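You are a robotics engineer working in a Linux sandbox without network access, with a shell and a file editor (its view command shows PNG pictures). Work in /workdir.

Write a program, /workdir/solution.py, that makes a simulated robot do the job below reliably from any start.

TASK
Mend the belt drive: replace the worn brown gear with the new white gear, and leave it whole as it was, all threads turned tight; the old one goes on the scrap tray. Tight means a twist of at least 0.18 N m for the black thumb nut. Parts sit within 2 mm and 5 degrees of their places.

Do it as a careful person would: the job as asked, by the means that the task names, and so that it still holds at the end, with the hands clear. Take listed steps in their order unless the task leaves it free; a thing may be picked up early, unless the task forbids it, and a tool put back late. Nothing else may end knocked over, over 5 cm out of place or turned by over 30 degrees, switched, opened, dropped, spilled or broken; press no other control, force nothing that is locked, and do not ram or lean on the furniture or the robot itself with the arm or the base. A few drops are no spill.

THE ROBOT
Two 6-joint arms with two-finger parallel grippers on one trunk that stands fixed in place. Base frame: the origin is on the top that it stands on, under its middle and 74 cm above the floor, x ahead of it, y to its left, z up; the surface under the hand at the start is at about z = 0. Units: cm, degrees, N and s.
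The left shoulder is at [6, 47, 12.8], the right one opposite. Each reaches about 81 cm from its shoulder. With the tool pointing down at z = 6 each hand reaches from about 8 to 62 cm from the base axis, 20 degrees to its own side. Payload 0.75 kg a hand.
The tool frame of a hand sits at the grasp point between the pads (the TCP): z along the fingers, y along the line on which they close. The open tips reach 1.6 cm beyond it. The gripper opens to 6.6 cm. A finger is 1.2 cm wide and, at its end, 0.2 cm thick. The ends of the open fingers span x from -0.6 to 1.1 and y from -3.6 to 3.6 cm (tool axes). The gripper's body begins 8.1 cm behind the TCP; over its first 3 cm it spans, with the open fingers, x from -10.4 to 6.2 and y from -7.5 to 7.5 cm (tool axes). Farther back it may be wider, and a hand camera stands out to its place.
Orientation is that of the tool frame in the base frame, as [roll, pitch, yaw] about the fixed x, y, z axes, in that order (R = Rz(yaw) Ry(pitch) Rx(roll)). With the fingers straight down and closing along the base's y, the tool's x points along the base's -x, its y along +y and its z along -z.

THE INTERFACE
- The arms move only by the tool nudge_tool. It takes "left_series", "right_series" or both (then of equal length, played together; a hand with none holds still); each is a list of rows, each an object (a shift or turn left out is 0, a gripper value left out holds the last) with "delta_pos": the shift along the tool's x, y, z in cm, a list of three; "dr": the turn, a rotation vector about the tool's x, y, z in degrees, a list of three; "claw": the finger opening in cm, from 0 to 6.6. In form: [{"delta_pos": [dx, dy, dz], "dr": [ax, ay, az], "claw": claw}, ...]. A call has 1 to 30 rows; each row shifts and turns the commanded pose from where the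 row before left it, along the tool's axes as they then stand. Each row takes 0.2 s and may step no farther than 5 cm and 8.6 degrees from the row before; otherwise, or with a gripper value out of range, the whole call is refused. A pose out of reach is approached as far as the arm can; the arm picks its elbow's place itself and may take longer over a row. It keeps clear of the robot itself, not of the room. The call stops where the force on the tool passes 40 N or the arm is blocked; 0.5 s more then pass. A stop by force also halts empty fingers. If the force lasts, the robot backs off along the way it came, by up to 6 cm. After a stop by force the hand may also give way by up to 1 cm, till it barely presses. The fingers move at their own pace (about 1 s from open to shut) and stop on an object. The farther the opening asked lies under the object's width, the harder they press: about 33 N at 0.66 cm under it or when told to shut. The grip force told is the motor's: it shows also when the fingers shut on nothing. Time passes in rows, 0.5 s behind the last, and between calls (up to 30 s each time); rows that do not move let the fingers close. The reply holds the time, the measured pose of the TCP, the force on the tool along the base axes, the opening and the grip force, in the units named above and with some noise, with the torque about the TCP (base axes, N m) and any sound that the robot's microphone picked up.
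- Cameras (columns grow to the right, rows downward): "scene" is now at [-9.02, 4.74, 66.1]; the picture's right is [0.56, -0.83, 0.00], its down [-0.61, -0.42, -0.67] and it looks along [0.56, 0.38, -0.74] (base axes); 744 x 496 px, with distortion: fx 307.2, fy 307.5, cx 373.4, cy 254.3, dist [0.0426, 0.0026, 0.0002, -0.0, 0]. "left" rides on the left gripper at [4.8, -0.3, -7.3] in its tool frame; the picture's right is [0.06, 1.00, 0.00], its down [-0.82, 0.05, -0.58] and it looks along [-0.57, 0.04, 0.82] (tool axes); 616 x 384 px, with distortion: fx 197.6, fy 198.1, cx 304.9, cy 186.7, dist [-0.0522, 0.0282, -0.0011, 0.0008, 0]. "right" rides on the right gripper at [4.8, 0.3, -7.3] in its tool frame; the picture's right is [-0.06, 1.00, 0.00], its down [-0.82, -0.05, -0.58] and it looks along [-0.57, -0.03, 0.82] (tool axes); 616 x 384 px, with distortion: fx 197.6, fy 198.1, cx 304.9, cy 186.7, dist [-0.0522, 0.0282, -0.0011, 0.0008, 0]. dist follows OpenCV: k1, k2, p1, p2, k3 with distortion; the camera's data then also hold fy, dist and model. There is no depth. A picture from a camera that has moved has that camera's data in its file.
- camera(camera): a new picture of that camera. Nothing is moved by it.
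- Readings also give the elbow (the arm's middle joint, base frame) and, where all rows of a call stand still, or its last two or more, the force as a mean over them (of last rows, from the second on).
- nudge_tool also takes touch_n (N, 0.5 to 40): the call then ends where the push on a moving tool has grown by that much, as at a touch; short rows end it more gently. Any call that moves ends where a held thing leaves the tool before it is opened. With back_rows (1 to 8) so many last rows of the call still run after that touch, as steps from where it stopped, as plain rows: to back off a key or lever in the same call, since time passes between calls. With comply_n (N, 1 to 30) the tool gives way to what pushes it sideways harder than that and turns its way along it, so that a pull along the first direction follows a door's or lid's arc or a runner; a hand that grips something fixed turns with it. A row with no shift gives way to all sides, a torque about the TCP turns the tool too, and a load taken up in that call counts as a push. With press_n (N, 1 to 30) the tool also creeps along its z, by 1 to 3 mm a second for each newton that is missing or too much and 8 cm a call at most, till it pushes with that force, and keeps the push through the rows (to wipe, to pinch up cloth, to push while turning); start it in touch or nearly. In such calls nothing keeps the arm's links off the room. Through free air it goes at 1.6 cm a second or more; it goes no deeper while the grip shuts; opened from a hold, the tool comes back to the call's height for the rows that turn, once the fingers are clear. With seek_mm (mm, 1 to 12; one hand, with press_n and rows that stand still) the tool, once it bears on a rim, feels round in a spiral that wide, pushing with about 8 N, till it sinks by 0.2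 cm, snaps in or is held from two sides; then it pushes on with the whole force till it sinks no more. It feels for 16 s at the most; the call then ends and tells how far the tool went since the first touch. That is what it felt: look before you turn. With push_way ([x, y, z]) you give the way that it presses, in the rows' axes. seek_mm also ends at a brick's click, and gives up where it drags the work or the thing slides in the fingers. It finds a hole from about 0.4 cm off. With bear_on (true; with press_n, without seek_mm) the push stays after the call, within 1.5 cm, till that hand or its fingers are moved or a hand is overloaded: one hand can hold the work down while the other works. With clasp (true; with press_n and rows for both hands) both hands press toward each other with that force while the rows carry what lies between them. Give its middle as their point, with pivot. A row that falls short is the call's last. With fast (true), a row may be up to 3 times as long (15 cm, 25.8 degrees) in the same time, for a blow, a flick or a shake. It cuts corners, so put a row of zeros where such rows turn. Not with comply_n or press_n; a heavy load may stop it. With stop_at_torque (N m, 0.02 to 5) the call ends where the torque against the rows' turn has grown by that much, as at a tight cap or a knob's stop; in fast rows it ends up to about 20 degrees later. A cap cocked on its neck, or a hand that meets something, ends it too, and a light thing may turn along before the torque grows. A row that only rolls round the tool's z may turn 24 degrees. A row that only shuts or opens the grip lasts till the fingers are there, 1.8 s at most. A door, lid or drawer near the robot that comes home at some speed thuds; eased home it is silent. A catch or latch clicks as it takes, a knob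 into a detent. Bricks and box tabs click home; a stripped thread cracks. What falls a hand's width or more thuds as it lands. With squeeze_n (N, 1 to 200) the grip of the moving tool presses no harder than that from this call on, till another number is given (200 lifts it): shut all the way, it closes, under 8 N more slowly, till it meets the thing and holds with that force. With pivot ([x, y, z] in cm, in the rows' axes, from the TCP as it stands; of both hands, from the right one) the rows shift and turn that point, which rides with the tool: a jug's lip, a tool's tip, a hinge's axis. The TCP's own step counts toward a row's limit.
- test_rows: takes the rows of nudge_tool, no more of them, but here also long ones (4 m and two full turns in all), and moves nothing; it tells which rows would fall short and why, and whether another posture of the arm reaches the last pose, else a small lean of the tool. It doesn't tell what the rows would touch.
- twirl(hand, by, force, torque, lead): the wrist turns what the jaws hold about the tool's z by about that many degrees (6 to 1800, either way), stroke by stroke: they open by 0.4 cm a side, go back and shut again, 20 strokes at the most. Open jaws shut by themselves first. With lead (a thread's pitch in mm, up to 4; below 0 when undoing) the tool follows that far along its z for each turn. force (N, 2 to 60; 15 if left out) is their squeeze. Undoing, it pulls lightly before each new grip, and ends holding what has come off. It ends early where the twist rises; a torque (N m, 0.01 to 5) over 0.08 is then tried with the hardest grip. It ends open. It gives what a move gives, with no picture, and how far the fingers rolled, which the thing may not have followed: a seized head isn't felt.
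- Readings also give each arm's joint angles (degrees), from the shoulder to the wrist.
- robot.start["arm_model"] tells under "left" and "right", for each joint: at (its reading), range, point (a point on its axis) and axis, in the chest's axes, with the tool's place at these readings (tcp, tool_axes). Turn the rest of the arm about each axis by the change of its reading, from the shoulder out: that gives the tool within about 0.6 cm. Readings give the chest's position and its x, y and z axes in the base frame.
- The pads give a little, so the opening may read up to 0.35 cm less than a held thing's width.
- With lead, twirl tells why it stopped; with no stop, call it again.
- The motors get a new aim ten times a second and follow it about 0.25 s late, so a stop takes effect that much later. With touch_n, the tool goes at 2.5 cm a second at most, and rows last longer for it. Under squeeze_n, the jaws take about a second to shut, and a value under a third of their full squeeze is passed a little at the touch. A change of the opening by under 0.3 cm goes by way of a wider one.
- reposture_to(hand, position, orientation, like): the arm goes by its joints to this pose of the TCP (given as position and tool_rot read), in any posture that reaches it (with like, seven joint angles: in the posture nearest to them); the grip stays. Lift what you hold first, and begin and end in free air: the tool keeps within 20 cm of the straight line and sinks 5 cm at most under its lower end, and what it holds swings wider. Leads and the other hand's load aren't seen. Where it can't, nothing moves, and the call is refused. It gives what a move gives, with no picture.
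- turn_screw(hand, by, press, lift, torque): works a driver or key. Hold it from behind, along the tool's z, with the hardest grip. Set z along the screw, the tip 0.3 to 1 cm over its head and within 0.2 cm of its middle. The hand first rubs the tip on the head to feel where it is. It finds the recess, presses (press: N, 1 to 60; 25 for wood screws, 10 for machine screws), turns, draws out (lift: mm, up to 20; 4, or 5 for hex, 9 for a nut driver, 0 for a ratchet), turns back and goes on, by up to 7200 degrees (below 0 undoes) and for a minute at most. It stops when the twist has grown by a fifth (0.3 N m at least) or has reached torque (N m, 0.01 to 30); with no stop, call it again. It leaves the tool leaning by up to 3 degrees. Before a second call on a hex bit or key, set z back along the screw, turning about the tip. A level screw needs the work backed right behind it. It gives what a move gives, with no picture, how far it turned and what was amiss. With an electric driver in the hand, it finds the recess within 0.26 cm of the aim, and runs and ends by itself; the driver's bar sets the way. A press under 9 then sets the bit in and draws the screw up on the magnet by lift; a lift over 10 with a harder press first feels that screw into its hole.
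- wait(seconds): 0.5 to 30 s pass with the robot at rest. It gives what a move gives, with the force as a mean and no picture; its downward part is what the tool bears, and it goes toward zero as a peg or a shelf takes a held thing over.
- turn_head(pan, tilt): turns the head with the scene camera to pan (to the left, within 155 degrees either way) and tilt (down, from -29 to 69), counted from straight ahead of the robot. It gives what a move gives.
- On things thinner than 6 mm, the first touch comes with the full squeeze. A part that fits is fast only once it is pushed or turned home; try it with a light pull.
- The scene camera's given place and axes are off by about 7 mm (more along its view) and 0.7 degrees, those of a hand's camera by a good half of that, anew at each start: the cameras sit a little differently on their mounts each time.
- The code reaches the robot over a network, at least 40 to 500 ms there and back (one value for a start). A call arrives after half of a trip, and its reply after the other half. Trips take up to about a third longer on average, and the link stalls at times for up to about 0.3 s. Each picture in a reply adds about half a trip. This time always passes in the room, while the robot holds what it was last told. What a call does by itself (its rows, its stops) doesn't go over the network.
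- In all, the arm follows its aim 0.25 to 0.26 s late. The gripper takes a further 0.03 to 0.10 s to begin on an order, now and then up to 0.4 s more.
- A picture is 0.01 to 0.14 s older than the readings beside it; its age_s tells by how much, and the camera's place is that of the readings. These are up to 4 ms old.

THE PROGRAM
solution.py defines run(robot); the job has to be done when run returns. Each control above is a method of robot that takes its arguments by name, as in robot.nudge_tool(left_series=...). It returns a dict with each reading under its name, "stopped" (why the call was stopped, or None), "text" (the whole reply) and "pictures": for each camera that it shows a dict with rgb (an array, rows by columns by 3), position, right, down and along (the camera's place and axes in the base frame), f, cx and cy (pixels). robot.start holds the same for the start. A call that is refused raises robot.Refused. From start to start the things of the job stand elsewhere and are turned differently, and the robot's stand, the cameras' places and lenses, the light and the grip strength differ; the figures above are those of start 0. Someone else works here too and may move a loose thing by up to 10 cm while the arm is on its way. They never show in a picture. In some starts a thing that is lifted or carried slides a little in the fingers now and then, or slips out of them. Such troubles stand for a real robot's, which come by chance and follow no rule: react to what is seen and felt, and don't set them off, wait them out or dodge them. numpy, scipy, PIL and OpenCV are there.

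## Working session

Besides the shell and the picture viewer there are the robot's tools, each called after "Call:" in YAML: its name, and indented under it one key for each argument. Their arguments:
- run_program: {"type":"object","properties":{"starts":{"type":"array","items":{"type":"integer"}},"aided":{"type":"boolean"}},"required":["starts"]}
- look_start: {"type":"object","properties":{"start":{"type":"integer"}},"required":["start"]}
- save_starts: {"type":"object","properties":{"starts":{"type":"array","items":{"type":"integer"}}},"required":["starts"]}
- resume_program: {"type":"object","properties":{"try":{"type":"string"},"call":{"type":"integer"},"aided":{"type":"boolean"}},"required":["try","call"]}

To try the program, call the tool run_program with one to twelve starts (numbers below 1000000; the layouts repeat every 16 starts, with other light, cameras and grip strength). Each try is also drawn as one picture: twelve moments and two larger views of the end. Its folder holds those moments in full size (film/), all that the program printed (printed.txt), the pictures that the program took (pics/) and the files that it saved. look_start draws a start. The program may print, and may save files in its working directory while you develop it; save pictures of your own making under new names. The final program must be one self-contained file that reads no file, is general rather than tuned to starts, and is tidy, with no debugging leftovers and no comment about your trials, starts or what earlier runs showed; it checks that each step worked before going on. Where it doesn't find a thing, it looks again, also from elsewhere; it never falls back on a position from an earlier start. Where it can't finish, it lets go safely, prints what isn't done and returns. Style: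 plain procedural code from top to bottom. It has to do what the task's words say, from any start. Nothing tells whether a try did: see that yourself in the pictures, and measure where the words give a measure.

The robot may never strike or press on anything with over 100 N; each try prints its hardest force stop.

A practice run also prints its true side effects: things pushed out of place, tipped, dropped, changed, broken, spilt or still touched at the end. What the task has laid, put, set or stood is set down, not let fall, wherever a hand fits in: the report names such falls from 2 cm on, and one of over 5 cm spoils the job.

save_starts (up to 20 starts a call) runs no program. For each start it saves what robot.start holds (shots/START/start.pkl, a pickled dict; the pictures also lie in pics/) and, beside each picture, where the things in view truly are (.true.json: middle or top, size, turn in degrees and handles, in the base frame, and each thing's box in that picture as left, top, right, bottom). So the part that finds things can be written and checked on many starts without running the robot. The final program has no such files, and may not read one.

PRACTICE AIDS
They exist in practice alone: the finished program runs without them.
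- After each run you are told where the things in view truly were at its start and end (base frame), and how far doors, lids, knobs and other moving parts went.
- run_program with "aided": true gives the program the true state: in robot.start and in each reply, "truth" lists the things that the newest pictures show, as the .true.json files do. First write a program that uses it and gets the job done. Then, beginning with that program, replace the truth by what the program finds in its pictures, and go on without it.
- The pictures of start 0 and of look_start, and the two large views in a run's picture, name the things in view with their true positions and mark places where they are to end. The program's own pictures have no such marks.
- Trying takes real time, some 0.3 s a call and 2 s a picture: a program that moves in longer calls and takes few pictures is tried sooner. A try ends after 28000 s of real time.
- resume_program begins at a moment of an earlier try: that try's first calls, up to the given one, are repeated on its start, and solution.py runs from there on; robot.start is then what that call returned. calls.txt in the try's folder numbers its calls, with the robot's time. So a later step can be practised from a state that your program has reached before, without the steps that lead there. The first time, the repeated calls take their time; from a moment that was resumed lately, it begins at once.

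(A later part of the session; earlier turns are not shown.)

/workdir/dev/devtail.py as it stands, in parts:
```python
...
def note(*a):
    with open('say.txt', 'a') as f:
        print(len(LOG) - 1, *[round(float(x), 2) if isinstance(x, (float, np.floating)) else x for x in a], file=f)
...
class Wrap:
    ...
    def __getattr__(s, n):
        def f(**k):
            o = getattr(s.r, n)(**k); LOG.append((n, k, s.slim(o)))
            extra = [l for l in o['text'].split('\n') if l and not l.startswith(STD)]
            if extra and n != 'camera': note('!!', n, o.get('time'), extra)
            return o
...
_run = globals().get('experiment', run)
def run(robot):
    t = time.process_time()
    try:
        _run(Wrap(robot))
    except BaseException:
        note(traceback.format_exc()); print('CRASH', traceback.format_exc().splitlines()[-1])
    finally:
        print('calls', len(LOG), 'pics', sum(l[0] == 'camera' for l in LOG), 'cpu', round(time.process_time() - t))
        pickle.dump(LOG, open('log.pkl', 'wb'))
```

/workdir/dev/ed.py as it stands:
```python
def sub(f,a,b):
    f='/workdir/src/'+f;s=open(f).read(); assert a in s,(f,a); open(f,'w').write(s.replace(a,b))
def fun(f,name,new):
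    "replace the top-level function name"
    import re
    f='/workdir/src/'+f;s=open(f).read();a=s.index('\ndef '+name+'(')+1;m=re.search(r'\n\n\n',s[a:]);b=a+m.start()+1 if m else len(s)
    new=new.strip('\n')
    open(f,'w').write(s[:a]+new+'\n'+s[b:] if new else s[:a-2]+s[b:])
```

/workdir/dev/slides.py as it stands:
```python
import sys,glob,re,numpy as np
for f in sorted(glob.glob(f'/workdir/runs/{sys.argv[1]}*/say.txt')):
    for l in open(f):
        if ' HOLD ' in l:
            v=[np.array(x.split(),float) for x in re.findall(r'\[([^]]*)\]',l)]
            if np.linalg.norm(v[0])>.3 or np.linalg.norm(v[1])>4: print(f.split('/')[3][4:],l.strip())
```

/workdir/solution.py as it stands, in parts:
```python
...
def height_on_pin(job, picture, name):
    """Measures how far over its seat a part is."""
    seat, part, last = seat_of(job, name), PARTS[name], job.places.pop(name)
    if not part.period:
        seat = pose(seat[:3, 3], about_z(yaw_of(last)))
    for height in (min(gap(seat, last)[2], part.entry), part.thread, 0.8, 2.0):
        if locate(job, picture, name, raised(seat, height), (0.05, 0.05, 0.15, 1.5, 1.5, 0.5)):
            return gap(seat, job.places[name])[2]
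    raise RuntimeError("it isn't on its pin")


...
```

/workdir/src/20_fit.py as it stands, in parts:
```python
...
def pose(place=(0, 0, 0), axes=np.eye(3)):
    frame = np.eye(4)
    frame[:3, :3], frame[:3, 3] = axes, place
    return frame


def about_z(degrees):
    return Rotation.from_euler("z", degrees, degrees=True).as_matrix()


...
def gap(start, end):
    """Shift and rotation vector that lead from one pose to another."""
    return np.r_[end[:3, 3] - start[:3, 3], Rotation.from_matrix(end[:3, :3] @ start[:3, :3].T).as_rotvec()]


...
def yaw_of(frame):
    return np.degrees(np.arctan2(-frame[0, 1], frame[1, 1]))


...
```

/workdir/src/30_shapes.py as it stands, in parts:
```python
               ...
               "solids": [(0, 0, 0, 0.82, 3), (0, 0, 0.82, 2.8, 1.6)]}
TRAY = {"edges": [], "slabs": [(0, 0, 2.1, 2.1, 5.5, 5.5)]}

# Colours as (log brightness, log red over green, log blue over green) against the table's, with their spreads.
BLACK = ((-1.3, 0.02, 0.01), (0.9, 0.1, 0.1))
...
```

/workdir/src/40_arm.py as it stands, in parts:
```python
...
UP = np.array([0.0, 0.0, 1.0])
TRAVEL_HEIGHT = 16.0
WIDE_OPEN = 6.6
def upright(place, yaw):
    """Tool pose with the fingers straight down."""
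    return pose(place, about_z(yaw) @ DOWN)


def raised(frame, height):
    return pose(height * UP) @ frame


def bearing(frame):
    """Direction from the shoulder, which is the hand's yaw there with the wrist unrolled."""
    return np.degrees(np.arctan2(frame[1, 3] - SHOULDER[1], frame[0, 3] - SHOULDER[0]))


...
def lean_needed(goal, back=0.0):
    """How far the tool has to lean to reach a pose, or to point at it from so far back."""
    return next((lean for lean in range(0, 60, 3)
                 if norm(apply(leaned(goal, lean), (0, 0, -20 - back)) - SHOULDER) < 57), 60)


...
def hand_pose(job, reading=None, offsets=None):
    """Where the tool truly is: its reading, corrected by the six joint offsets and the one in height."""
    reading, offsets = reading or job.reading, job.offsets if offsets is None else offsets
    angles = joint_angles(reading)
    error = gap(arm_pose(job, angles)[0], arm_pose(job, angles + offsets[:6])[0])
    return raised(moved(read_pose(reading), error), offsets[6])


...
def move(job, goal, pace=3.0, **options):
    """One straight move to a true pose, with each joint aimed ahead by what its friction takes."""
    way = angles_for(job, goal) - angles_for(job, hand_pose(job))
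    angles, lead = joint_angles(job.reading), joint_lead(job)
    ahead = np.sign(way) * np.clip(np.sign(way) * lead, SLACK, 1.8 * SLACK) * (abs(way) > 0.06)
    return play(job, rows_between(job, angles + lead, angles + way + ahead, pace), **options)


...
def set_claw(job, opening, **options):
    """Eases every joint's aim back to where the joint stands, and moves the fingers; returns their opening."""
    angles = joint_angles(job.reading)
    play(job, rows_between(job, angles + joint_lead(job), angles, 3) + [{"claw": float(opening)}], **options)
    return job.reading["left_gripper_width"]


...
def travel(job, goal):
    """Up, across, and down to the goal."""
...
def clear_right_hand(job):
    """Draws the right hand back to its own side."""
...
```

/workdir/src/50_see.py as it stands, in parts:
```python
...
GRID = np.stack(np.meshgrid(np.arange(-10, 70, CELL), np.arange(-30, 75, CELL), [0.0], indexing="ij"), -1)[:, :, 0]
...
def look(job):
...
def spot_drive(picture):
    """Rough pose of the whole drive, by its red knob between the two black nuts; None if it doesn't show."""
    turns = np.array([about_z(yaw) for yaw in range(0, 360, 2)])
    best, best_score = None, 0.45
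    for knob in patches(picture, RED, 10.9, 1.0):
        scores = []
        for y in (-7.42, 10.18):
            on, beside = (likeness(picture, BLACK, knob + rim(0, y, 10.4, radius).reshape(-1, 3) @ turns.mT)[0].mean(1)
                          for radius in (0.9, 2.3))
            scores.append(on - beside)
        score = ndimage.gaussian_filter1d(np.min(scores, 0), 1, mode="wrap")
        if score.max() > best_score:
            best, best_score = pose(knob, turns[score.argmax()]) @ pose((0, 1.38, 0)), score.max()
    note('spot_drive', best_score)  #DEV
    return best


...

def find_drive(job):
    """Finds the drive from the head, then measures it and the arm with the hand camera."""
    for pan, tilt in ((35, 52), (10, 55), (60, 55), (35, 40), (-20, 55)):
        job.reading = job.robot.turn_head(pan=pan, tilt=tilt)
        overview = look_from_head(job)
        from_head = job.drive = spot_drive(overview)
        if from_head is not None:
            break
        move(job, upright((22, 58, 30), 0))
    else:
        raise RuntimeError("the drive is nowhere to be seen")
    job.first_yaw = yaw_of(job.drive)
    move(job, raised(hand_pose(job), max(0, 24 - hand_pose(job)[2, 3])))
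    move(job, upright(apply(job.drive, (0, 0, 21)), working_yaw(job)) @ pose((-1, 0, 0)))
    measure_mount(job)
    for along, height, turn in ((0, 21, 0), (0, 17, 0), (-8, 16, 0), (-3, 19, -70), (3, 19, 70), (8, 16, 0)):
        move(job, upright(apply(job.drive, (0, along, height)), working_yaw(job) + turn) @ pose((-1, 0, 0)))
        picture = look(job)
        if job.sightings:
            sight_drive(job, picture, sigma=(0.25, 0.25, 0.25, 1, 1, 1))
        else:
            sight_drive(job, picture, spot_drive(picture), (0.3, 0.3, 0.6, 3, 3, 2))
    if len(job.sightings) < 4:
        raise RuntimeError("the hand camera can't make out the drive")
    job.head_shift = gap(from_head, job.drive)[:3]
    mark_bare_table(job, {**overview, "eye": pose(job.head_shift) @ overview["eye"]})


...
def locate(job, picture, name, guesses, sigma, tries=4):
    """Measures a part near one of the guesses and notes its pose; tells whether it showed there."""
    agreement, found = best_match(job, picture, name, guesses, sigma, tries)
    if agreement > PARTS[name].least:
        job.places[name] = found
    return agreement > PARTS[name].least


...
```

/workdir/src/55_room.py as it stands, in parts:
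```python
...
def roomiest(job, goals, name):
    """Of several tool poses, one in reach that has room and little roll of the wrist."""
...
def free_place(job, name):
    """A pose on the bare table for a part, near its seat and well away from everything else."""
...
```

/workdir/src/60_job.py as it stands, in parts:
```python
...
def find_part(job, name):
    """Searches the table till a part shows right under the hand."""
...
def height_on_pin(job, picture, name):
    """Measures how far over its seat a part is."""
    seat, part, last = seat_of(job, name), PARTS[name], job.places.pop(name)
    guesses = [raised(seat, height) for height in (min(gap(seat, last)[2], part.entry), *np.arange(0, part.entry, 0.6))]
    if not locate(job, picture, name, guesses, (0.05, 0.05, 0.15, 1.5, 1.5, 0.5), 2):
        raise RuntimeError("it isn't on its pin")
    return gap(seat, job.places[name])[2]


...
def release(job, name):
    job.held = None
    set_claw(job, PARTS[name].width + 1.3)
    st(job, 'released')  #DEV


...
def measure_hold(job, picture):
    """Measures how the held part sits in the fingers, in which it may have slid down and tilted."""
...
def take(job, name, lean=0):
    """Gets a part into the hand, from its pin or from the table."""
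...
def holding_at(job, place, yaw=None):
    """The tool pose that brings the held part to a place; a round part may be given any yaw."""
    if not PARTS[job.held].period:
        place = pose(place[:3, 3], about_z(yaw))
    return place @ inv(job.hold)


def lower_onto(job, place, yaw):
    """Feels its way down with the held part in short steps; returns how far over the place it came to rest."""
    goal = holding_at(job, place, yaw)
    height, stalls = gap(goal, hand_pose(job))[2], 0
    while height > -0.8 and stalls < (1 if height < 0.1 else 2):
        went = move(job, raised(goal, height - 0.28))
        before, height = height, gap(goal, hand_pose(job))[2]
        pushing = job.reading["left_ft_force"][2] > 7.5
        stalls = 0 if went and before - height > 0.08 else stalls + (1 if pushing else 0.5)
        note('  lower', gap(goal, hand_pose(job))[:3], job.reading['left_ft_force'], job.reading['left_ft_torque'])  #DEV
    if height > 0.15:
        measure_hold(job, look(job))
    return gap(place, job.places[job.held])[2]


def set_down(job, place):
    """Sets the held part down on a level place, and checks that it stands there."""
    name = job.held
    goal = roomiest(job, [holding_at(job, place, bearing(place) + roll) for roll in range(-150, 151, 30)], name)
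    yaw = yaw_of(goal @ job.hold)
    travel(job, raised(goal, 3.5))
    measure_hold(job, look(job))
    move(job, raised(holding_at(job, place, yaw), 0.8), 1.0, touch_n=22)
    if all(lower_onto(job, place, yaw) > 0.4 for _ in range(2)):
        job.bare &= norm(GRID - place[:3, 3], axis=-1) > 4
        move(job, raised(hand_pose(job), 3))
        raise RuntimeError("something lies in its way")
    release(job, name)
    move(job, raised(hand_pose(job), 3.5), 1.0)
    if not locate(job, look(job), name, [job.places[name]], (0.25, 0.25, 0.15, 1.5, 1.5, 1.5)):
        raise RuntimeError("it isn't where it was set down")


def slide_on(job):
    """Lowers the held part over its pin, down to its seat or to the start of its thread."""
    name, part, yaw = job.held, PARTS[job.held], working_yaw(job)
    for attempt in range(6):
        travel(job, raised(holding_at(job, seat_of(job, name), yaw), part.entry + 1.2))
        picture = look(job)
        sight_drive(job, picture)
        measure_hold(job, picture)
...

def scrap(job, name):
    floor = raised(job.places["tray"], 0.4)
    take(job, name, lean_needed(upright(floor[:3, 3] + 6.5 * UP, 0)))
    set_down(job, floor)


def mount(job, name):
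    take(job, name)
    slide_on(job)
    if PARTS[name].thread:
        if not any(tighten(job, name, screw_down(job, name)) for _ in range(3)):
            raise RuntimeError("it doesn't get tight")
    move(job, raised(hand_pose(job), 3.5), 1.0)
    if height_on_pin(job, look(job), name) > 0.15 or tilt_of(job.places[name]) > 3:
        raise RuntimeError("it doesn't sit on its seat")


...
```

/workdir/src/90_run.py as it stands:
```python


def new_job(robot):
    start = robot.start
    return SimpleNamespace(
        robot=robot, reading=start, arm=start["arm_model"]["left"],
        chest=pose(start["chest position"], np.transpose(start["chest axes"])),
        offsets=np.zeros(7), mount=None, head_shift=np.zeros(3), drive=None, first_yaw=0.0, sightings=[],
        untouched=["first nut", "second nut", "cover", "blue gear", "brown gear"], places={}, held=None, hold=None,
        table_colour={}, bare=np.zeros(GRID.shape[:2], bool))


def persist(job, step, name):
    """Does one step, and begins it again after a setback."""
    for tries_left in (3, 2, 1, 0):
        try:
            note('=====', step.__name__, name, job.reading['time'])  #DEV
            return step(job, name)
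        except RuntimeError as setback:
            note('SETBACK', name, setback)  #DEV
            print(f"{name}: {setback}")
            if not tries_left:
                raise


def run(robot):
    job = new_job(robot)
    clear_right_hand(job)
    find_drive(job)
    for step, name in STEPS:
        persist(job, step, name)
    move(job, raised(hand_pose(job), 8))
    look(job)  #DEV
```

```bash
cd /workdir && cat > tmp/e.py <<'E'
import sys;sys.path.insert(0,'dev')
from ed import *
sub('50_see.py','best, best_score = None, 0.45','best, best_score = None, 0.4')
sub('60_job.py','''    guesses = [raised(seat, height) for''','''    if not part.period:
        seat = pose(seat[:3, 3], about_z(yaw_of(last)))
    guesses = [raised(seat, height) for''')
fun('60_job.py','lower_onto','''
def feel_down(job, goal):
    """Goes down in short steps till the hand is held up; returns how far over the goal that is."""
    height, stalls = gap(goal, hand_pose(job))[2], 0
    while height > -0.8 and stalls < (1 if height < 0.1 else 2):
        went = move(job, raised(goal, height - 0.28))
        before, height = height, gap(goal, hand_pose(job))[2]
        pushing = job.reading["left_ft_force"][2] > 7.5
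        stalls = 0 if went and before - height > 0.08 else stalls + (1 if pushing else 0.5)
        note('  lower', gap(goal, hand_pose(job))[:3], job.reading['left_ft_force'], job.reading['left_ft_torque'])  #DEV
    return height


def lower_onto(job, place, yaw):
    """Lowers the held part by feel; returns how far over the place it came to rest."""
    if abs(feel_down(job, holding_at(job, place, yaw))) > 0.15:
        measure_hold(job, look(job))
    return gap(place, job.places[job.held])[2]


def carry_over(job, place):
    """Carries the held part to a little over a level place; returns the tool pose that sets it down."""
    goal = roomiest(job, [holding_at(job, place, bearing(place) + roll) for roll in range(-150, 151, 30)], job.held)
    travel(job, raised(goal, 3.5))
    return goal
''')
fun('60_job.py','set_down','''
def set_down(job, place):
    """Sets the held part down on a level place, and checks that it stands there."""
    name, yaw = job.held, yaw_of(carry_over(job, place) @ job.hold)
    measure_hold(job, look(job))
    move(job, raised(holding_at(job, place, yaw), 0.8), 1.0, touch_n=22)
    if all(lower_onto(job, place, yaw) > 0.5 for _ in range(2)):
        job.bare &= norm(GRID - place[:3, 3], axis=-1) > 4
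        move(job, raised(hand_pose(job), 3))
        raise RuntimeError("something lies in its way")
    release(job, name)
    move(job, raised(hand_pose(job), 3.5), 1.0)
    if not locate(job, look(job), name, [job.places[name]], (0.25, 0.25, 0.15, 1.5, 1.5, 1.5)):
        raise RuntimeError("it isn't where it was set down")


def let_go(job):
    """Sets what the hand holds down on the table by feel alone, and lifts the open hand."""
    if job.held:
        feel_down(job, carry_over(job, free_place(job, job.held)))
        release(job, job.held)
    elif job.reading["left_finger_force"] > 3:
        set_claw(job, min(job.reading["left_gripper_width"] + 1.3, WIDE_OPEN))
    move(job, raised(hand_pose(job), 4))
''')
s=open('src/60_job.py').read()
a=s.index('def scrap(');b=s.index('def mount(')
s=s[:a]+'''def scrap(job, name):
    floor = pose((*job.places["tray"][:2, 3], TRAY_FLOOR))
    take(job, name, lean_needed(upright(floor[:3, 3] + 6.5 * UP, 0)))
    set_down(job, floor)


def check_scrapped(job, name):
    """Looks whether the old gear still lies in the tray, and else brings it back."""
    find_part(job, "tray")
    floor = pose((*job.places["tray"][:2, 3], TRAY_FLOOR))
    shows = locate(job, look(job), name, [floor, job.places.get(name, floor)], (0.5, 0.5, 0.2, 1.5, 1.5, 1))
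    if not shows or norm(gap(floor, job.places[name])[:2]) > 3:
        scrap(job, name)


'''+s[b:]
a=s.index('STEPS = ')
s=s[:a]+'''STEPS = [(find_drive, "drive"), (find_part, "tray"), (find_part, "white gear"),
         (lay_aside, "first nut"), (lay_aside, "second nut"), (lay_aside, "cover"), (lay_aside, "blue gear"),
         (scrap, "brown gear"),
         (mount, "white gear"), (mount, "blue gear"), (mount, "cover"), (mount, "second nut"), (mount, "first nut"),
         (check_scrapped, "brown gear")]
'''
open('src/60_job.py','w').write(s)
sub('30_shapes.py','''TRAY = {"edges": [], "slabs": [(0, 0, 2.1, 2.1, 5.5, 5.5)]}
''','''TRAY = {"edges": [], "slabs": [(0, 0, 2.1, 2.1, 5.5, 5.5)]}
TRAY_FLOOR = 0.4
''')
sub('50_see.py','''def find_drive(job):
    """Finds the drive from the head, then measures it and the arm with the hand camera."""
''','''def find_drive(job, _):
    """Finds the drive from the head, then measures it and the arm with the hand camera."""
    clear_right_hand(job)
    job.sightings, job.offsets = [], np.zeros(7)
''')
fun('90_run.py','persist','''
def persist(job, step, name):
    """Does one step, and begins it again after a setback; tells whether it got done."""
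    for attempt in range(5):
        try:
            note('=====', step.__name__, name, job.reading['time'])  #DEV
            if attempt in (2, 4):
                let_go(job)
            step(job, name)
            return True
        except (RuntimeError, job.robot.Refused) as setback:
            note('SETBACK', name, setback)  #DEV
            print(f"{name}: {setback}")
    return False
''')
fun('90_run.py','run','''
def run(robot):
    job = new_job(robot)
    for number, (step, name) in enumerate(STEPS):
        if not persist(job, step, name):
            print("Not done:", ", ".join(f"{step.__name__.replace('_', ' ')} ({name})" for step, name in STEPS[number:]))
            break
    persist(job, withdraw, "hand")
    look(job)  #DEV
''')
sub('60_job.py','''STEPS = ''','''def withdraw(job, _):
    let_go(job)
    move(job, raised(hand_pose(job), max(0, TRAVEL_HEIGHT - hand_pose(job)[2, 3])))


STEPS = ''')
E
python3 tmp/e.py; sed -i "s/if extra and n != 'camera': note/if extra and n not in ('camera', 'test_rows'): note/" dev/devtail.py; sed -i 's/v=\[np.array/v=[np.array/' dev/slides.py; dev/build.sh dev; grep -h "touch_n\|!!" runs/011*/say.txt | grep -v test_rows | cut -c1-200 | sort | uniq -c | head -20
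```

```text
1187 solution.py
      1 288 !! nudge_tool 393.7 ["stopped in row 2 (left hand): the force on the tool changed by as much as was asked; the commanded pose now lies on the row's line, as far along as the tool got"]
      1 306 !! nudge_tool 405.8 ['stopped in row 11 (left hand): the held thing left the tool; the commanded pose is now the measured one']
      1 307 !! nudge_tool 421.8 ["stopped in row 2 (left hand): the force on the tool changed by as much as was asked; the commanded pose now lies on the row's line, as far along as the tool got"]
      1 483 !! nudge_tool 653.9 ['stopped in row 26 (left hand): the torque grew by the amount asked; the commanded pose is now the measured one']
      1 494 !! nudge_tool 653.6 ['stopped in row 26 (left hand): the torque grew by the amount asked; the commanded pose is now the measured one']
      1 498 !! nudge_tool 715.6 ['stopped in row 26 (left hand): the torque grew by the amount asked; the commanded pose is now the measured one']
      1 502 !! nudge_tool 741.5 ['stopped in row 27 (left hand): the torque grew by the amount asked; the commanded pose is now the measured one']
      1 507 !! nudge_tool 689.7 ['stopped in row 25 (left hand): the torque grew by the amount asked; the commanded pose is now the measured one']
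      1 510 !! nudge_tool 804.9 ['stopped in row 28 (left hand): the torque grew by the amount asked; the commanded pose is now the measured one']
      1 523 !! nudge_tool 657.9 ['stopped in row 27 (left hand): the torque grew by the amount asked; the commanded pose is now the measured one']
      1 546 !! nudge_tool 827.7 ['stopped in row 25 (left hand): the torque grew by the amount asked; the commanded pose is now the measured one']
      1 571 !! nudge_tool 797.4 ['stopped in row 25 (left hand): the torque grew by the amount asked; the commanded pose is now the measured one']
      1 572 !! nudge_tool 732.5 ['stopped in row 13 (left hand): the torque grew by the amount asked; the commanded pose is now the measured one']
      1 573 !! nudge_tool 865.1 ['stopped in row 3 (left hand): the torque grew by the amount asked; the commanded pose is now the measured one']
      1 583 !! nudge_tool 791.9 ['stopped in row 25 (left hand): the torque grew by the amount asked; the commanded pose is now the measured one']
      1 583 !! nudge_tool 866.5 ['stopped in row 27 (left hand): the torque grew by the amount asked; the commanded pose is now the measured one']
      1 604 !! nudge_tool 916.0 ['stopped in row 26 (left hand): the torque grew by the amount asked; the commanded pose is now the measured one']
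      1 611 !! nudge_tool 986.1 ['stopped in row 27 (left hand): the torque grew by the amount asked; the commanded pose is now the measured one']
      1 631 !! nudge_tool 870.5 ['stopped in row 27 (left hand): the torque grew by the amount asked; the commanded pose is now the measured one']
      1 635 !! nudge_tool 810.3 ['stopped in row 25 (left hand): the torque grew by the amount asked; the commanded pose is now the measured one']
```

```bash
cd /workdir && for f in $(grep -l "changed by as much" runs/011*/say.txt); do echo $f; grep -B5 -A8 "changed by as much" $f | cut -c1-170; done; grep -h -E "twist " runs/011_start1/say.txt | cut -c1-150
```

```text
runs/011_start6/say.txt
287 match brown gear 0.74 0.86 [28.59 -4.15  3.21] [-0.01 -0.01  0.49] [-0.3  0.   0. ]
287 match brown gear 0.3 0.88 [28.54 -4.01  2.1 ] [-0.06  0.14 -0.12] [ 6.6  4.5 -0. ]
287 match brown gear 0.3 0.88 [28.54 -4.    2.08] [-0.06  0.15  0.36] [ 7.3  4.6 -0. ]
287 match brown gear 0.74 0.86 [28.59 -4.15  3.22] [-0. -0.  0.] [-0.  0.  0.]
287 HOLD brown gear [-0.01 -0.01  0.  ] [-0.4 -0.   0. ]
288 !! nudge_tool 393.7 ["stopped in row 2 (left hand): the force on the tool changed by as much as was asked; the commanded pose now lies on the row's line, as far along
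289   lower [-0.05 -0.12  3.08] [0.7, -2.8, 2.6] [-0.03, 0.1, 0.01]
290   lower [ 0.04 -0.08  3.08] [-5.1, 9.8, 0.3] [-0.11, 0.07, 0.0]
291   lower [0.03 0.08 2.73] [-9.2, 19.2, -2.3] [-0.3, -0.16, 0.03]
292   lower [-0.11 -0.    2.23] [7.4, -13.5, 2.4] [0.33, 0.1, 0.02]
293   lower [0.3  0.13 1.89] [7.6, -16.2, 0.1] [0.36, 0.12, -0.02]
294   lower [-0.02  0.14  1.35] [5.1, -13.3, 1.7] [0.27, 0.22, -0.01]
295   lower [-0.19  0.    1.1 ] [-6.7, 13.7, 1.7] [0.38, 0.03, -0.07]
296   lower [-0.21 -0.    0.73] [-4.6, 8.2, 2.0] [0.11, 0.21, -0.01]
runs/011_start8/say.txt
306 match brown gear 0.69 0.69 [ 31.78 -10.23   3.39] [-0.01 -0.01  0.5 ] [-0.4  0.1 -0. ]
306 match brown gear 0.3 0.76 [ 31.82 -10.27   2.75] [ 0.03 -0.06  0.35] [-3.5 -1.3 -0. ]
306 match brown gear 0.28 0.63 [ 31.83 -10.33   2.04] [ 0.04 -0.12  0.14] [3.9 1.7 0. ]
306 match brown gear 0.69 0.69 [ 31.78 -10.23   3.4 ] [-0. -0. -0.] [-0.  0. -0.]
306 HOLD brown gear [-0.01 -0.01  0.01] [-0.4  0.1 -0. ]
307 !! nudge_tool 421.8 ["stopped in row 2 (left hand): the force on the tool changed by as much as was asked; the commanded pose now lies on the row's line, as far along
308   lower [ 0.08 -0.07  3.4 ] [-4.7, 9.2, -0.2] [-0.22, -0.11, -0.01]
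309   lower [0.02 0.13 3.18] [-9.1, 20.5, -2.0] [-0.27, -0.02, 0.03]
310   lower [-0.06 -0.09  2.94] [1.8, -4.4, 3.8] [0.29, 0.02, -0.01]
311   lower [-0.11 -0.01  2.68] [1.9, -3.5, 5.0] [0.23, 0.16, 0.01]
312   lower [-0.08  0.08  2.17] [-4.8, 10.4, 1.8] [0.19, 0.17, -0.04]
313   lower [ 0.02 -0.11  2.11] [0.9, -3.6, 5.4] [0.19, 0.18, 0.01]
314   lower [-0.09  0.02  1.65] [2.7, -5.4, 3.9] [0.26, 0.04, -0.01]
315   lower [-0.05 -0.02  1.51] [1.6, -5.2, 4.8] [0.19, 0.22, 0.02]
510 twist 752.0 [ 0.01 -8.76 11.27] [-0.1  0.1] q6 157.2 F [-4.8, 3.6, 0.0] [-0.26, -0.07, 0.15] w 2.39 33.1
511 twist 753.1 [ 0.01 -8.76 11.27] [-0.   0.2] q6 155.6 F [-3.1, 2.9, 0.5] [-0.24, -0.04, 0.17] w 2.39 32.3
512 twist 754.1 [ 0.01 -8.77 11.27] [0.  0.1] q6 153.4 F [-2.0, 1.6, -0.2] [0.21, 0.18, 0.15] w 2.39 33.2
513 twist 755.2 [ 0.02 -8.78 11.27] [0.  0.2] q6 151.5 F [0.3, -1.6, 0.2] [0.23, 0.07, 0.21] w 2.38 32.8
514 twist 756.2 [ 0.02 -8.79 11.27] [0.  0.1] q6 149.8 F [2.4, -3.3, 2.9] [0.17, 0.27, 0.23] w 2.38 32.9
515 twist 757.1 [ 0.02 -8.79 11.27] [0.  0.1] q6 148.1 F [3.0, -2.4, 3.2] [0.19, 0.29, 0.24] w 2.38 32.9
516 twist 758.1 [ 0.02 -8.79 11.27] [0.1 0.1] q6 146.1 F [7.5, -7.5, 4.3] [0.29, 0.29, 0.28] w 2.38 32.8
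517 twist 759.1 [ 0.02 -8.79 11.26] [0.  0.1] q6 144.2 F [1.2, -2.3, 0.4] [-0.01, 0.0, 0.31] w 2.38 32.6
518 twist 760.1 [ 0.02 -8.79 11.26] [0.1 0.1] q6 142.3 F [1.4, -2.2, 1.9] [0.24, 0.09, 0.35] w 2.37 33.0
519 twist 761.1 [ 0.02 -8.79 11.26] [0.1 0.1] q6 140.6 F [2.0, -2.8, 3.1] [0.2, 0.21, 0.35] w 2.37 33.5
612 twist 926.7 [ 0.01  8.82 11.32] [-0.  -0.1] q6 157.4 F [3.3, -1.0, -0.2] [0.32, -0.23, 0.21] w 2.4 33.2
613 twist 927.7 [ 0.01  8.82 11.32] [-0.1 -0.1] q6 156.2 F [2.2, 0.3, -0.8] [-0.21, 0.32, 0.31] w 2.4 32.5
614 twist 928.6 [ 0.01  8.82 11.32] [ 0.  -0.1] q6 154.2 F [1.4, -0.8, -0.6] [-0.17, 0.15, 0.37] w 2.4 33.4
```

Call:
run_program:
  starts: [22,24,25,28,30,17,18,19,20,21,23,26]
  aided: true

```text
start 22: the program ran to its end; ended at 904 s after 671 calls; force stops 0; side effects: none; picture: runs/012_start22/film.png
truly, at the start (base frame, cm): white gear middle [35.2, 33.2, 1.5], turned -158.0 degrees; blue gear middle [24.5, 18.5, 7.5], turned -90.0 degrees; gear cover middle [24.5, 22.0, 10.1], turned -90.0 degrees; black thumb nut middle [24.5, 30.8, 10.0], turned -90.0 degrees; black thumb nut middle [24.5, 13.2, 10.0], turned -90.0 degrees; worn brown gear middle [24.5, 22.8, 6.9], turned -90.0 degrees; scrap tray top [26.5, -5.0, 0.4], turned -93.0 degrees; feeder leaflet middle [52.4, -59.0, 13.3], turned -90.0 degrees; green sensor middle [21.5, -24.5, 2.8], turned -90.0 degrees; sensor stand middle [21.5, -24.5, 0.9], turned -90.0 degrees
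truly, at the end (base frame, cm): white gear middle [24.5, 22.7, 6.9], turned -13.0 degrees; blue gear middle [24.5, 18.5, 7.5], turned -89.0 degrees; gear cover middle [24.5, 22.0, 10.1], turned -90.0 degrees; black thumb nut middle [24.5, 30.8, 10.0], turned -163.0 degrees; black thumb nut middle [24.5, 13.2, 10.0], turned -136.0 degrees; worn brown gear middle [26.7, -5.2, 1.9], turned -106.0 degrees; scrap tray top [26.5, -5.0, 0.4], turned -93.0 degrees; scrap tray middle [26.5, -5.0, 1.1], turned -93.0 degrees; green sensor middle [21.5, -24.5, 2.8], turned -90.0 degrees; sensor stand middle [21.5, -24.5, 0.9], turned -90.0 degrees; orange bridge middle [6.0, -13.0, 1.1], turned -86.0 degrees; drive leaflet middle [51.3, 16.3, 13.3], turned -89.0 degrees; feeder leaflet middle [52.4, -59.0, 13.3], turned -90.0 degrees; blue pusher middle [0.0, -29.0, 2.5], turned -98.0 degrees
calls 672 pics 99 cpu 55

start 24: the program ran to its end; ended at 948 s after 719 calls; force stops 0; side effects: none; picture: runs/012_start24/film.png
truly, at the start (base frame, cm): white gear middle [11.7, 32.9, 1.5], turned -100.0 degrees; blue gear middle [29.5, 13.5, 7.5], turned -90.0 degrees; gear cover middle [29.5, 17.0, 10.1], turned -90.0 degrees; black thumb nut middle [29.5, 25.8, 10.0], turned -90.0 degrees; black thumb nut middle [29.5, 8.2, 10.0], turned -90.0 degrees; worn brown gear middle [29.5, 17.8, 6.9], turned -90.0 degrees; scrap tray top [31.5, -10.0, 0.4], turned -93.0 degrees; green sensor middle [26.5, -29.5, 2.8], turned -90.0 degrees; sensor stand middle [26.5, -29.5, 0.9], turned -90.0 degrees; drive leaflet middle [51.0, 20.5, 13.3], turned -88.0 degrees; feeder leaflet middle [57.4, -64.0, 13.3], turned -90.0 degrees; blue pusher middle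 [5.0, -34.0, 2.5], turned -98.0 degrees
truly, at the end (base frame, cm): white gear middle [29.5, 17.8, 6.9], turned -24.0 degrees; blue gear middle [29.5, 13.5, 7.5], turned -84.0 degrees; gear cover middle [29.6, 17.0, 10.1], turned -90.0 degrees; black thumb nut middle [29.5, 25.8, 10.0], turned 41.0 degrees; black thumb nut middle [29.5, 8.2, 10.0], turned 54.0 degrees; worn brown gear middle [32.0, -10.4, 1.9], turned -104.0 degrees; scrap tray top [31.5, -10.0, 0.4], turned -93.0 degrees; scrap tray middle [31.5, -10.0, 1.1], turned -93.0 degrees; green sensor middle [26.5, -29.5, 2.8], turned -90.0 degrees; orange bridge middle [11.0, -18.0, 1.1], turned -86.0 degrees; sensor stand middle [26.5, -29.5, 0.9], turned -90.0 degrees; drive leaflet middle [51.0, 20.5, 13.3], turned -88.0 degrees; feeder leaflet middle [57.4, -64.0, 13.3], turned -90.0 degrees; blue pusher middle [5.0, -34.0, 2.5], turned -98.0 degrees
calls 720 pics 106 cpu 54

start 25: the program ran to its end; ended at 765 s after 600 calls; force stops 0; side effects: none; picture: runs/012_start25/film.png
truly, at the start (base frame, cm): white gear middle [12.0, 17.0, 1.5], turned -155.0 degrees; blue gear middle [29.5, 23.5, 7.5], turned -90.0 degrees; gear cover middle [29.5, 27.0, 10.1], turned -90.0 degrees; black thumb nut middle [29.5, 35.8, 10.0], turned -90.0 degrees; black thumb nut middle [29.5, 18.2, 10.0], turned -90.0 degrees; worn brown gear middle [29.5, 27.8, 6.9], turned -90.0 degrees; scrap tray top [31.5, 0.0, 0.4], turned -93.0 degrees; drive leaflet middle [51.7, 34.3, 13.3], turned -102.0 degrees; feeder leaflet middle [57.4, -54.0, 13.3], turned -90.0 degrees; green sensor middle [26.5, -19.5, 2.8], turned -90.0 degrees; sensor stand middle [26.5, -19.5, 0.9],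 turned -90.0 degrees; scrap tray middle [31.5, 0.0, 1.1], turned -93.0 degrees
truly, at the end (base frame, cm): white gear middle [29.5, 27.8, 6.9], turned -74.0 degrees; blue gear middle [29.5, 23.5, 7.5], turned -84.0 degrees; gear cover middle [29.6, 26.9, 10.1], turned -90.0 degrees; black thumb nut middle [29.5, 35.8, 10.0], turned -168.0 degrees; black thumb nut middle [29.5, 18.2, 10.0], turned -152.0 degrees; worn brown gear middle [31.1, -0.1, 1.9], turned -152.0 degrees; scrap tray top [31.5, 0.0, 0.4], turned -93.0 degrees; scrap tray middle [31.5, 0.0, 1.1], turned -93.0 degrees; green sensor middle [26.5, -19.5, 2.8], turned -90.0 degrees; sensor stand middle [26.5, -19.5, 0.9], turned -90.0 degrees; orange bridge middle [11.0, -8.0, 1.1], turned -86.0 degrees; feeder leaflet middle [57.4, -54.0, 13.3], turned -90.0 degrees; blue pusher middle [5.0, -24.0, 2.5], turned -98.0 degrees; drive leaflet middle [51.7, 34.3, 13.3], turned -102.0 degrees
calls 601 pics 95 cpu 51

start 28: the program ran to its end; ended at 922 s after 610 calls; force stops 0; side effects: none; picture: runs/012_start28/film.png
truly, at the start (base frame, cm): white gear middle [32.2, 35.8, 1.5], turned -99.0 degrees; blue gear middle [29.5, 13.5, 7.5], turned -90.0 degrees; gear cover middle [29.5, 17.0, 10.1], turned -90.0 degrees; black thumb nut middle [29.5, 25.8, 10.0], turned -90.0 degrees; black thumb nut middle [29.5, 8.2, 10.0], turned -90.0 degrees; worn brown gear middle [29.5, 17.8, 6.9], turned -90.0 degrees; scrap tray top [31.5, -10.0, 0.4], turned -93.0 degrees; green sensor middle [26.5, -29.5, 2.8], turned -90.0 degrees; sensor stand middle [26.5, -29.5, 0.9], turned -90.0 degrees; feeder leaflet middle [57.4, -64.0, 13.3], turned -90.0 degrees; blue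 pusher middle [5.0, -34.0, 2.5], turned -98.0 degrees
truly, at the end (base frame, cm): white gear middle [29.5, 17.7, 6.9], turned -74.0 degrees; blue gear middle [29.5, 13.5, 7.5], turned -89.0 degrees; gear cover middle [29.6, 17.0, 10.1], turned -90.0 degrees; black thumb nut middle [29.5, 25.8, 10.0], turned -178.0 degrees; black thumb nut middle [29.5, 8.2, 10.0], turned 164.0 degrees; worn brown gear middle [31.7, -10.3, 1.9], turned -105.0 degrees; scrap tray top [31.5, -10.0, 0.4], turned -93.0 degrees; scrap tray middle [31.5, -10.0, 1.1], turned -93.0 degrees; green sensor middle [26.5, -29.5, 2.8], turned -90.0 degrees; orange bridge middle [11.0, -18.0, 1.1], turned -86.0 degrees; drive leaflet middle [55.6, 6.6, 13.3], turned -97.0 degrees; sensor stand middle [26.5, -29.5, 0.9], turned -90.0 degrees; feeder leaflet middle [57.4, -64.0, 13.3], turned -90.0 degrees; blue pusher middle [5.0, -34.0, 2.5], turned -98.0 degrees
first nut: it isn't where it was
calls 611 pics 98 cpu 54

start 30: the program ran to its end; ended at 1090 s after 782 calls; force stops 0; side effects: none; picture: runs/012_start30/film.png
truly, at the start (base frame, cm): white gear middle [12.9, 35.2, 1.5], turned -71.0 degrees; blue gear middle [34.5, 23.5, 7.5], turned -90.0 degrees; gear cover middle [34.5, 27.0, 10.1], turned -90.0 degrees; black thumb nut middle [34.5, 35.8, 10.0], turned -90.0 degrees; black thumb nut middle [34.5, 18.2, 10.0], turned -90.0 degrees; worn brown gear middle [34.5, 27.8, 6.9], turned -90.0 degrees; scrap tray top [36.5, 0.0, 0.4], turned -93.0 degrees; drive leaflet middle [55.4, 39.3, 13.3], turned -103.0 degrees; green sensor middle [31.5, -19.5, 2.8], turned -90.0 degrees; feeder leaflet middle [62.4, -54.0, 13.3], turned -90.0 degrees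; sensor stand middle [31.5, -19.5, 0.9], turned -90.0 degrees; blue pusher middle [10.0, -24.0, 2.5], turned -98.0 degrees
truly, at the end (base frame, cm): white gear middle [34.5, 27.7, 6.9], turned -12.0 degrees; blue gear middle [34.5, 23.5, 7.5], turned -90.0 degrees; gear cover middle [34.6, 26.9, 10.1], turned -90.0 degrees; black thumb nut middle [34.5, 35.8, 10.0], turned -41.0 degrees; black thumb nut middle [34.5, 18.2, 10.0], turned 168.0 degrees; worn brown gear middle [36.4, 0.0, 1.9], turned -113.0 degrees; scrap tray top [36.5, 0.0, 0.4], turned -93.0 degrees; scrap tray middle [36.5, 0.0, 1.1], turned -93.0 degrees; green sensor middle [31.5, -19.5, 2.8], turned -90.0 degrees; orange bridge middle [16.0, -8.0, 1.1], turned -86.0 degrees; sensor stand middle [31.5, -19.5, 0.9], turned -90.0 degrees; feeder leaflet middle [62.4, -54.0, 13.3], turned -90.0 degrees; blue pusher middle [10.0, -24.0, 2.5], turned -98.0 degrees; drive leaflet middle [55.4, 39.3, 13.3], turned -103.0 degrees
first nut: it doesn't sit on its seat
calls 783 pics 117 cpu 58

start 17: the program ran to its end; ended at 812 s after 622 calls; force stops 0; side effects: none; picture: runs/012_start17/film.png
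truly, at the start (base frame, cm): white gear middle [25.7, 40.2, 1.5], turned -163.0 degrees; blue gear middle [39.5, 23.5, 7.5], turned -90.0 degrees; gear cover middle [39.5, 27.0, 10.1], turned -90.0 degrees; black thumb nut middle [39.5, 35.8, 10.0], turned -90.0 degrees; black thumb nut middle [39.5, 18.2, 10.0], turned -90.0 degrees; worn brown gear middle [39.5, 27.8, 6.9], turned -90.0 degrees; scrap tray top [41.5, 0.0, 0.4], turned -93.0 degrees; green sensor middle [36.5, -19.5, 2.8], turned -90.0 degrees; drive leaflet middle [59.7, 30.7, 13.3], turned -103.0 degrees; blue pusher middle [15.0, -24.0, 2.5], turned -98.0 degrees; sensor stand middle [36.5, -19.5, 0.9], turned -90.0 degrees; feeder leaflet middle [67.4, -54.0, 13.3], turned -90.0 degrees
truly, at the end (base frame, cm): white gear middle [39.5, 27.7, 6.9], turned -143.0 degrees; blue gear middle [39.5, 23.5, 7.5], turned -90.0 degrees; gear cover middle [39.6, 27.0, 10.1], turned -90.0 degrees; black thumb nut middle [39.5, 35.8, 10.0], turned 179.0 degrees; black thumb nut middle [39.5, 18.2, 10.0], turned -162.0 degrees; worn brown gear middle [41.4, 0.0, 1.9], turned -113.0 degrees; scrap tray top [41.5, 0.0, 0.4], turned -93.0 degrees; scrap tray middle [41.5, 0.0, 1.1], turned -93.0 degrees; green sensor middle [36.5, -19.5, 2.8], turned -90.0 degrees; orange bridge middle [21.0, -8.0, 1.1], turned -86.0 degrees; sensor stand middle [36.5, -19.5, 0.9], turned -90.0 degrees; drive leaflet middle [59.7, 30.7, 13.3], turned -103.0 degrees; blue pusher middle [15.0, -24.0, 2.5], turned -98.0 degrees; feeder leaflet middle [67.4, -54.0, 13.3], turned -90.0 degrees
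calls 623 pics 94 cpu 57

start 18: the program ran to its end; ended at 811 s after 633 calls; force stops 0; side effects: none; picture: runs/012_start18/film.png
truly, at the start (base frame, cm): white gear middle [32.3, 42.9, 1.5], turned -108.0 degrees; blue gear middle [34.5, 18.5, 7.5], turned -90.0 degrees; gear cover middle [34.5, 22.0, 10.1], turned -90.0 degrees; black thumb nut middle [34.5, 30.8, 10.0], turned -90.0 degrees; black thumb nut middle [34.5, 13.2, 10.0], turned -90.0 degrees; worn brown gear middle [34.5, 22.8, 6.9], turned -90.0 degrees; scrap tray top [36.5, -5.0, 0.4], turned -93.0 degrees; drive leaflet middle [56.9, 29.1, 13.3], turned -101.0 degrees; green sensor middle [31.5, -24.5, 2.8], turned -90.0 degrees; sensor stand middle [31.5, -24.5, 0.9], turned -90.0 degrees; blue pusher middle [10.0, -29.0, 2.5], turned -98.0 degrees; feeder leaflet middle [62.4, -59.0, 13.3], turned -90.0 degrees
truly, at the end (base frame, cm): white gear middle [34.5, 22.7, 6.9], turned -100.0 degrees; blue gear middle [34.5, 18.5, 7.5], turned -89.0 degrees; gear cover middle [34.5, 21.9, 10.1], turned -90.0 degrees; black thumb nut middle [34.5, 30.8, 10.0], turned 104.0 degrees; black thumb nut middle [34.5, 13.2, 10.0], turned -152.0 degrees; worn brown gear middle [36.3, -5.1, 1.9], turned -109.0 degrees; scrap tray top [36.5, -5.0, 0.4], turned -93.0 degrees; scrap tray middle [36.5, -5.0, 1.1], turned -93.0 degrees; green sensor middle [31.5, -24.5, 2.8], turned -90.0 degrees; orange bridge middle [16.0, -13.0, 1.1], turned -86.0 degrees; sensor stand middle [31.5, -24.5, 0.9], turned -90.0 degrees; drive leaflet middle [56.9, 29.1, 13.3], turned -101.0 degrees; blue pusher middle [10.0, -29.0, 2.5], turned -98.0 degrees; feeder leaflet middle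 [62.4, -59.0, 13.3], turned -90.0 degrees
calls 634 pics 95 cpu 56

start 19: the program ran to its end; ended at 821 s after 640 calls; force stops 0; side effects: none; picture: runs/012_start19/film.png
truly, at the start (base frame, cm): white gear middle [38.9, 37.0, 1.5], turned -161.0 degrees; blue gear middle [39.5, 13.5, 7.5], turned -90.0 degrees; gear cover middle [39.5, 17.0, 10.1], turned -90.0 degrees; black thumb nut middle [39.5, 25.8, 10.0], turned -90.0 degrees; black thumb nut middle [39.5, 8.2, 10.0], turned -90.0 degrees; worn brown gear middle [39.5, 17.8, 6.9], turned -90.0 degrees; scrap tray top [41.5, -10.0, 0.4], turned -93.0 degrees; green sensor middle [36.5, -29.5, 2.8], turned -90.0 degrees; blue pusher middle [15.0, -34.0, 2.5], turned -98.0 degrees; sensor stand middle [36.5, -29.5, 0.9], turned -90.0 degrees; orange bridge middle [21.0, -18.0, 1.1], turned -86.0 degrees
truly, at the end (base frame, cm): white gear middle [39.5, 17.7, 6.9], turned -145.0 degrees; blue gear middle [39.5, 13.5, 7.5], turned -99.0 degrees; gear cover middle [39.6, 16.9, 10.1], turned -90.0 degrees; black thumb nut middle [39.5, 25.8, 10.0], turned 175.0 degrees; black thumb nut middle [39.5, 8.2, 10.0], turned -153.0 degrees; worn brown gear middle [41.4, -10.0, 1.9], turned -107.0 degrees; scrap tray top [41.5, -10.0, 0.4], turned -93.0 degrees; scrap tray middle [41.5, -10.0, 1.1], turned -93.0 degrees; orange bridge middle [21.0, -18.0, 1.1], turned -86.0 degrees; drive leaflet middle [62.1, 8.4, 13.3], turned -88.0 degrees; green sensor middle [36.5, -29.5, 2.8], turned -90.0 degrees; sensor stand middle [36.5, -29.5, 0.9], turned -90.0 degrees; blue pusher middle [15.0, -34.0, 2.5], turned -98.0 degrees
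blue gear: it isn't where it was
calls 641 pics 97 cpu 58

start 20: the program ran to its end; ended at 976 s after 711 calls; force stops 0; side effects: none; picture: runs/012_start20/film.png
truly, at the start (base frame, cm): white gear middle [34.3, 38.9, 1.5], turned 117.0 degrees; blue gear middle [39.5, 18.5, 7.5], turned -90.0 degrees; gear cover middle [39.5, 22.0, 10.1], turned -90.0 degrees; black thumb nut middle [39.5, 30.8, 10.0], turned -90.0 degrees; black thumb nut middle [39.5, 13.2, 10.0], turned -90.0 degrees; worn brown gear middle [39.5, 22.8, 6.9], turned -90.0 degrees; scrap tray top [41.5, -5.0, 0.4], turned -93.0 degrees; green sensor middle [36.5, -24.5, 2.8], turned -90.0 degrees; blue pusher middle [15.0, -29.0, 2.5], turned -98.0 degrees; sensor stand middle [36.5, -24.5, 0.9], turned -90.0 degrees; drive leaflet middle [57.5, 27.8, 13.3], turned -91.0 degrees
truly, at the end (base frame, cm): white gear middle [39.5, 22.8, 6.9], turned 129.0 degrees; blue gear middle [39.5, 18.5, 7.5], turned -85.0 degrees; gear cover middle [39.6, 22.0, 10.1], turned -90.0 degrees; black thumb nut middle [39.5, 30.8, 10.0], turned 177.0 degrees; black thumb nut middle [39.5, 13.2, 10.0], turned -59.0 degrees; worn brown gear middle [41.1, -5.0, 1.9], turned -109.0 degrees; scrap tray top [41.5, -5.0, 0.4], turned -93.0 degrees; scrap tray middle [41.5, -5.0, 1.1], turned -93.0 degrees; orange bridge middle [21.0, -13.0, 1.1], turned -86.0 degrees; green sensor middle [36.5, -24.5, 2.8], turned -90.0 degrees; sensor stand middle [36.5, -24.5, 0.9], turned -90.0 degrees; drive leaflet middle [57.5, 27.8, 13.3], turned -91.0 degrees; blue pusher middle [15.0, -29.0, 2.5], turned -98.0 degrees
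calls 712 pics 106 cpu 63

start 21: the program ran to its end; ended at 830 s after 587 calls; force stops 0; side effects: none; picture: runs/012_start21/film.png
truly, at the start (base frame, cm): white gear middle [38.9, 21.6, 1.5], turned 97.0 degrees; blue gear middle [29.5, 23.5, 7.5], turned -90.0 degrees; gear cover middle [29.5, 27.0, 10.1], turned -90.0 degrees; black thumb nut middle [29.5, 35.8, 10.0], turned -90.0 degrees; black thumb nut middle [29.5, 18.2, 10.0], turned -90.0 degrees; worn brown gear middle [29.5, 27.8, 6.9], turned -90.0 degrees; scrap tray top [31.5, 0.0, 0.4], turned -93.0 degrees; feeder leaflet middle [57.4, -54.0, 13.3], turned -90.0 degrees; drive leaflet middle [55.6, 18.2, 13.3], turned -95.0 degrees; green sensor middle [26.5, -19.5, 2.8], turned -90.0 degrees; sensor stand middle [26.5, -19.5, 0.9], turned -90.0 degrees
truly, at the end (base frame, cm): white gear middle [29.5, 27.7, 6.9], turned -100.0 degrees; blue gear middle [29.5, 23.5, 7.5], turned -89.0 degrees; gear cover middle [29.5, 26.9, 10.1], turned -90.0 degrees; black thumb nut middle [29.5, 35.8, 10.0], turned -166.0 degrees; black thumb nut middle [29.5, 18.2, 10.0], turned -153.0 degrees; worn brown gear middle [31.5, -0.1, 1.9], turned -152.0 degrees; scrap tray top [31.5, 0.0, 0.4], turned -93.0 degrees; scrap tray middle [31.5, 0.0, 1.1], turned -93.0 degrees; green sensor middle [26.5, -19.5, 2.8], turned -90.0 degrees; sensor stand middle [26.5, -19.5, 0.9], turned -90.0 degrees; orange bridge middle [11.0, -8.0, 1.1], turned -86.0 degrees; drive leaflet middle [55.6, 18.2, 13.3], turned -95.0 degrees; feeder leaflet middle [57.4, -54.0, 13.3], turned -90.0 degrees; blue pusher middle [5.0, -24.0, 2.5], turned -98.0 degrees
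calls 588 pics 95 cpu 52

start 23: the program ran to its end; ended at 837 s after 618 calls; force stops 0; side effects: none; picture: runs/012_start23/film.png
truly, at the start (base frame, cm): white gear middle [18.6, 32.9, 1.5], turned -29.0 degrees; blue gear middle [29.5, 23.5, 7.5], turned -90.0 degrees; gear cover middle [29.5, 27.0, 10.1], turned -90.0 degrees; black thumb nut middle [29.5, 35.8, 10.0], turned -90.0 degrees; black thumb nut middle [29.5, 18.2, 10.0], turned -90.0 degrees; worn brown gear middle [29.5, 27.8, 6.9], turned -90.0 degrees; scrap tray top [31.5, 0.0, 0.4], turned -93.0 degrees; feeder leaflet middle [57.4, -54.0, 13.3], turned -90.0 degrees; drive leaflet middle [52.2, 24.4, 13.3], turned -89.0 degrees; green sensor middle [26.5, -19.5, 2.8], turned -90.0 degrees; sensor stand middle [26.5, -19.5, 0.9], turned -90.0 degrees
truly, at the end (base frame, cm): white gear middle [29.5, 27.7, 6.9], turned 15.0 degrees; blue gear middle [29.5, 23.5, 7.5], turned -90.0 degrees; gear cover middle [29.5, 26.9, 10.1], turned -90.0 degrees; black thumb nut middle [29.5, 35.8, 10.0], turned -170.0 degrees; black thumb nut middle [29.5, 18.2, 10.0], turned -148.0 degrees; worn brown gear middle [31.6, -0.1, 1.9], turned -151.0 degrees; scrap tray top [31.5, 0.0, 0.4], turned -93.0 degrees; scrap tray middle [31.5, 0.0, 1.1], turned -93.0 degrees; green sensor middle [26.5, -19.5, 2.8], turned -90.0 degrees; sensor stand middle [26.5, -19.5, 0.9], turned -90.0 degrees; orange bridge middle [11.0, -8.0, 1.1], turned -86.0 degrees; drive leaflet middle [52.2, 24.4, 13.3], turned -89.0 degrees; feeder leaflet middle [57.4, -54.0, 13.3], turned -90.0 degrees; blue pusher middle [5.0, -24.0, 2.5], turned -98.0 degrees
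calls 619 pics 95 cpu 55

start 26: the program ran to its end; ended at 1148 s after 683 calls; force stops 0; side effects: none; picture: runs/012_start26/film.png
truly, at the start (base frame, cm): white gear middle [28.4, 45.5, 1.5], turned -119.0 degrees; blue gear middle [39.5, 13.5, 7.5], turned -90.0 degrees; gear cover middle [39.5, 17.0, 10.1], turned -90.0 degrees; black thumb nut middle [39.5, 25.8, 10.0], turned -90.0 degrees; black thumb nut middle [39.5, 8.2, 10.0], turned -90.0 degrees; worn brown gear middle [39.5, 17.8, 6.9], turned -90.0 degrees; scrap tray top [41.5, -10.0, 0.4], turned -93.0 degrees; green sensor middle [36.5, -29.5, 2.8], turned -90.0 degrees; drive leaflet middle [61.0, 21.7, 13.3], turned -107.0 degrees; blue pusher middle [15.0, -34.0, 2.5], turned -98.0 degrees; sensor stand middle [36.5, -29.5, 0.9], turned -90.0 degrees; orange bridge middle [21.0, -18.0, 1.1], turned -86.0 degrees
truly, at the end (base frame, cm): white gear middle [39.5, 17.7, 6.9], turned -114.0 degrees; blue gear middle [39.5, 13.5, 7.5], turned -90.0 degrees; gear cover middle [39.5, 17.0, 10.1], turned -90.0 degrees; black thumb nut middle [39.5, 25.8, 10.0], turned 106.0 degrees; black thumb nut middle [39.5, 8.2, 10.0], turned -150.0 degrees; worn brown gear middle [41.9, -10.3, 1.9], turned -109.0 degrees; scrap tray top [41.5, -10.0, 0.4], turned -93.0 degrees; scrap tray middle [41.5, -10.0, 1.1], turned -93.0 degrees; orange bridge middle [21.0, -18.0, 1.1], turned -86.0 degrees; green sensor middle [36.5, -29.5, 2.8], turned -90.0 degrees; sensor stand middle [36.5, -29.5, 0.9], turned -90.0 degrees; drive leaflet middle [61.0, 21.7, 13.3], turned -107.0 degrees; blue pusher middle [15.0, -34.0, 2.5], turned -98.0 degrees
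calls 684 pics 97 cpu 58
```

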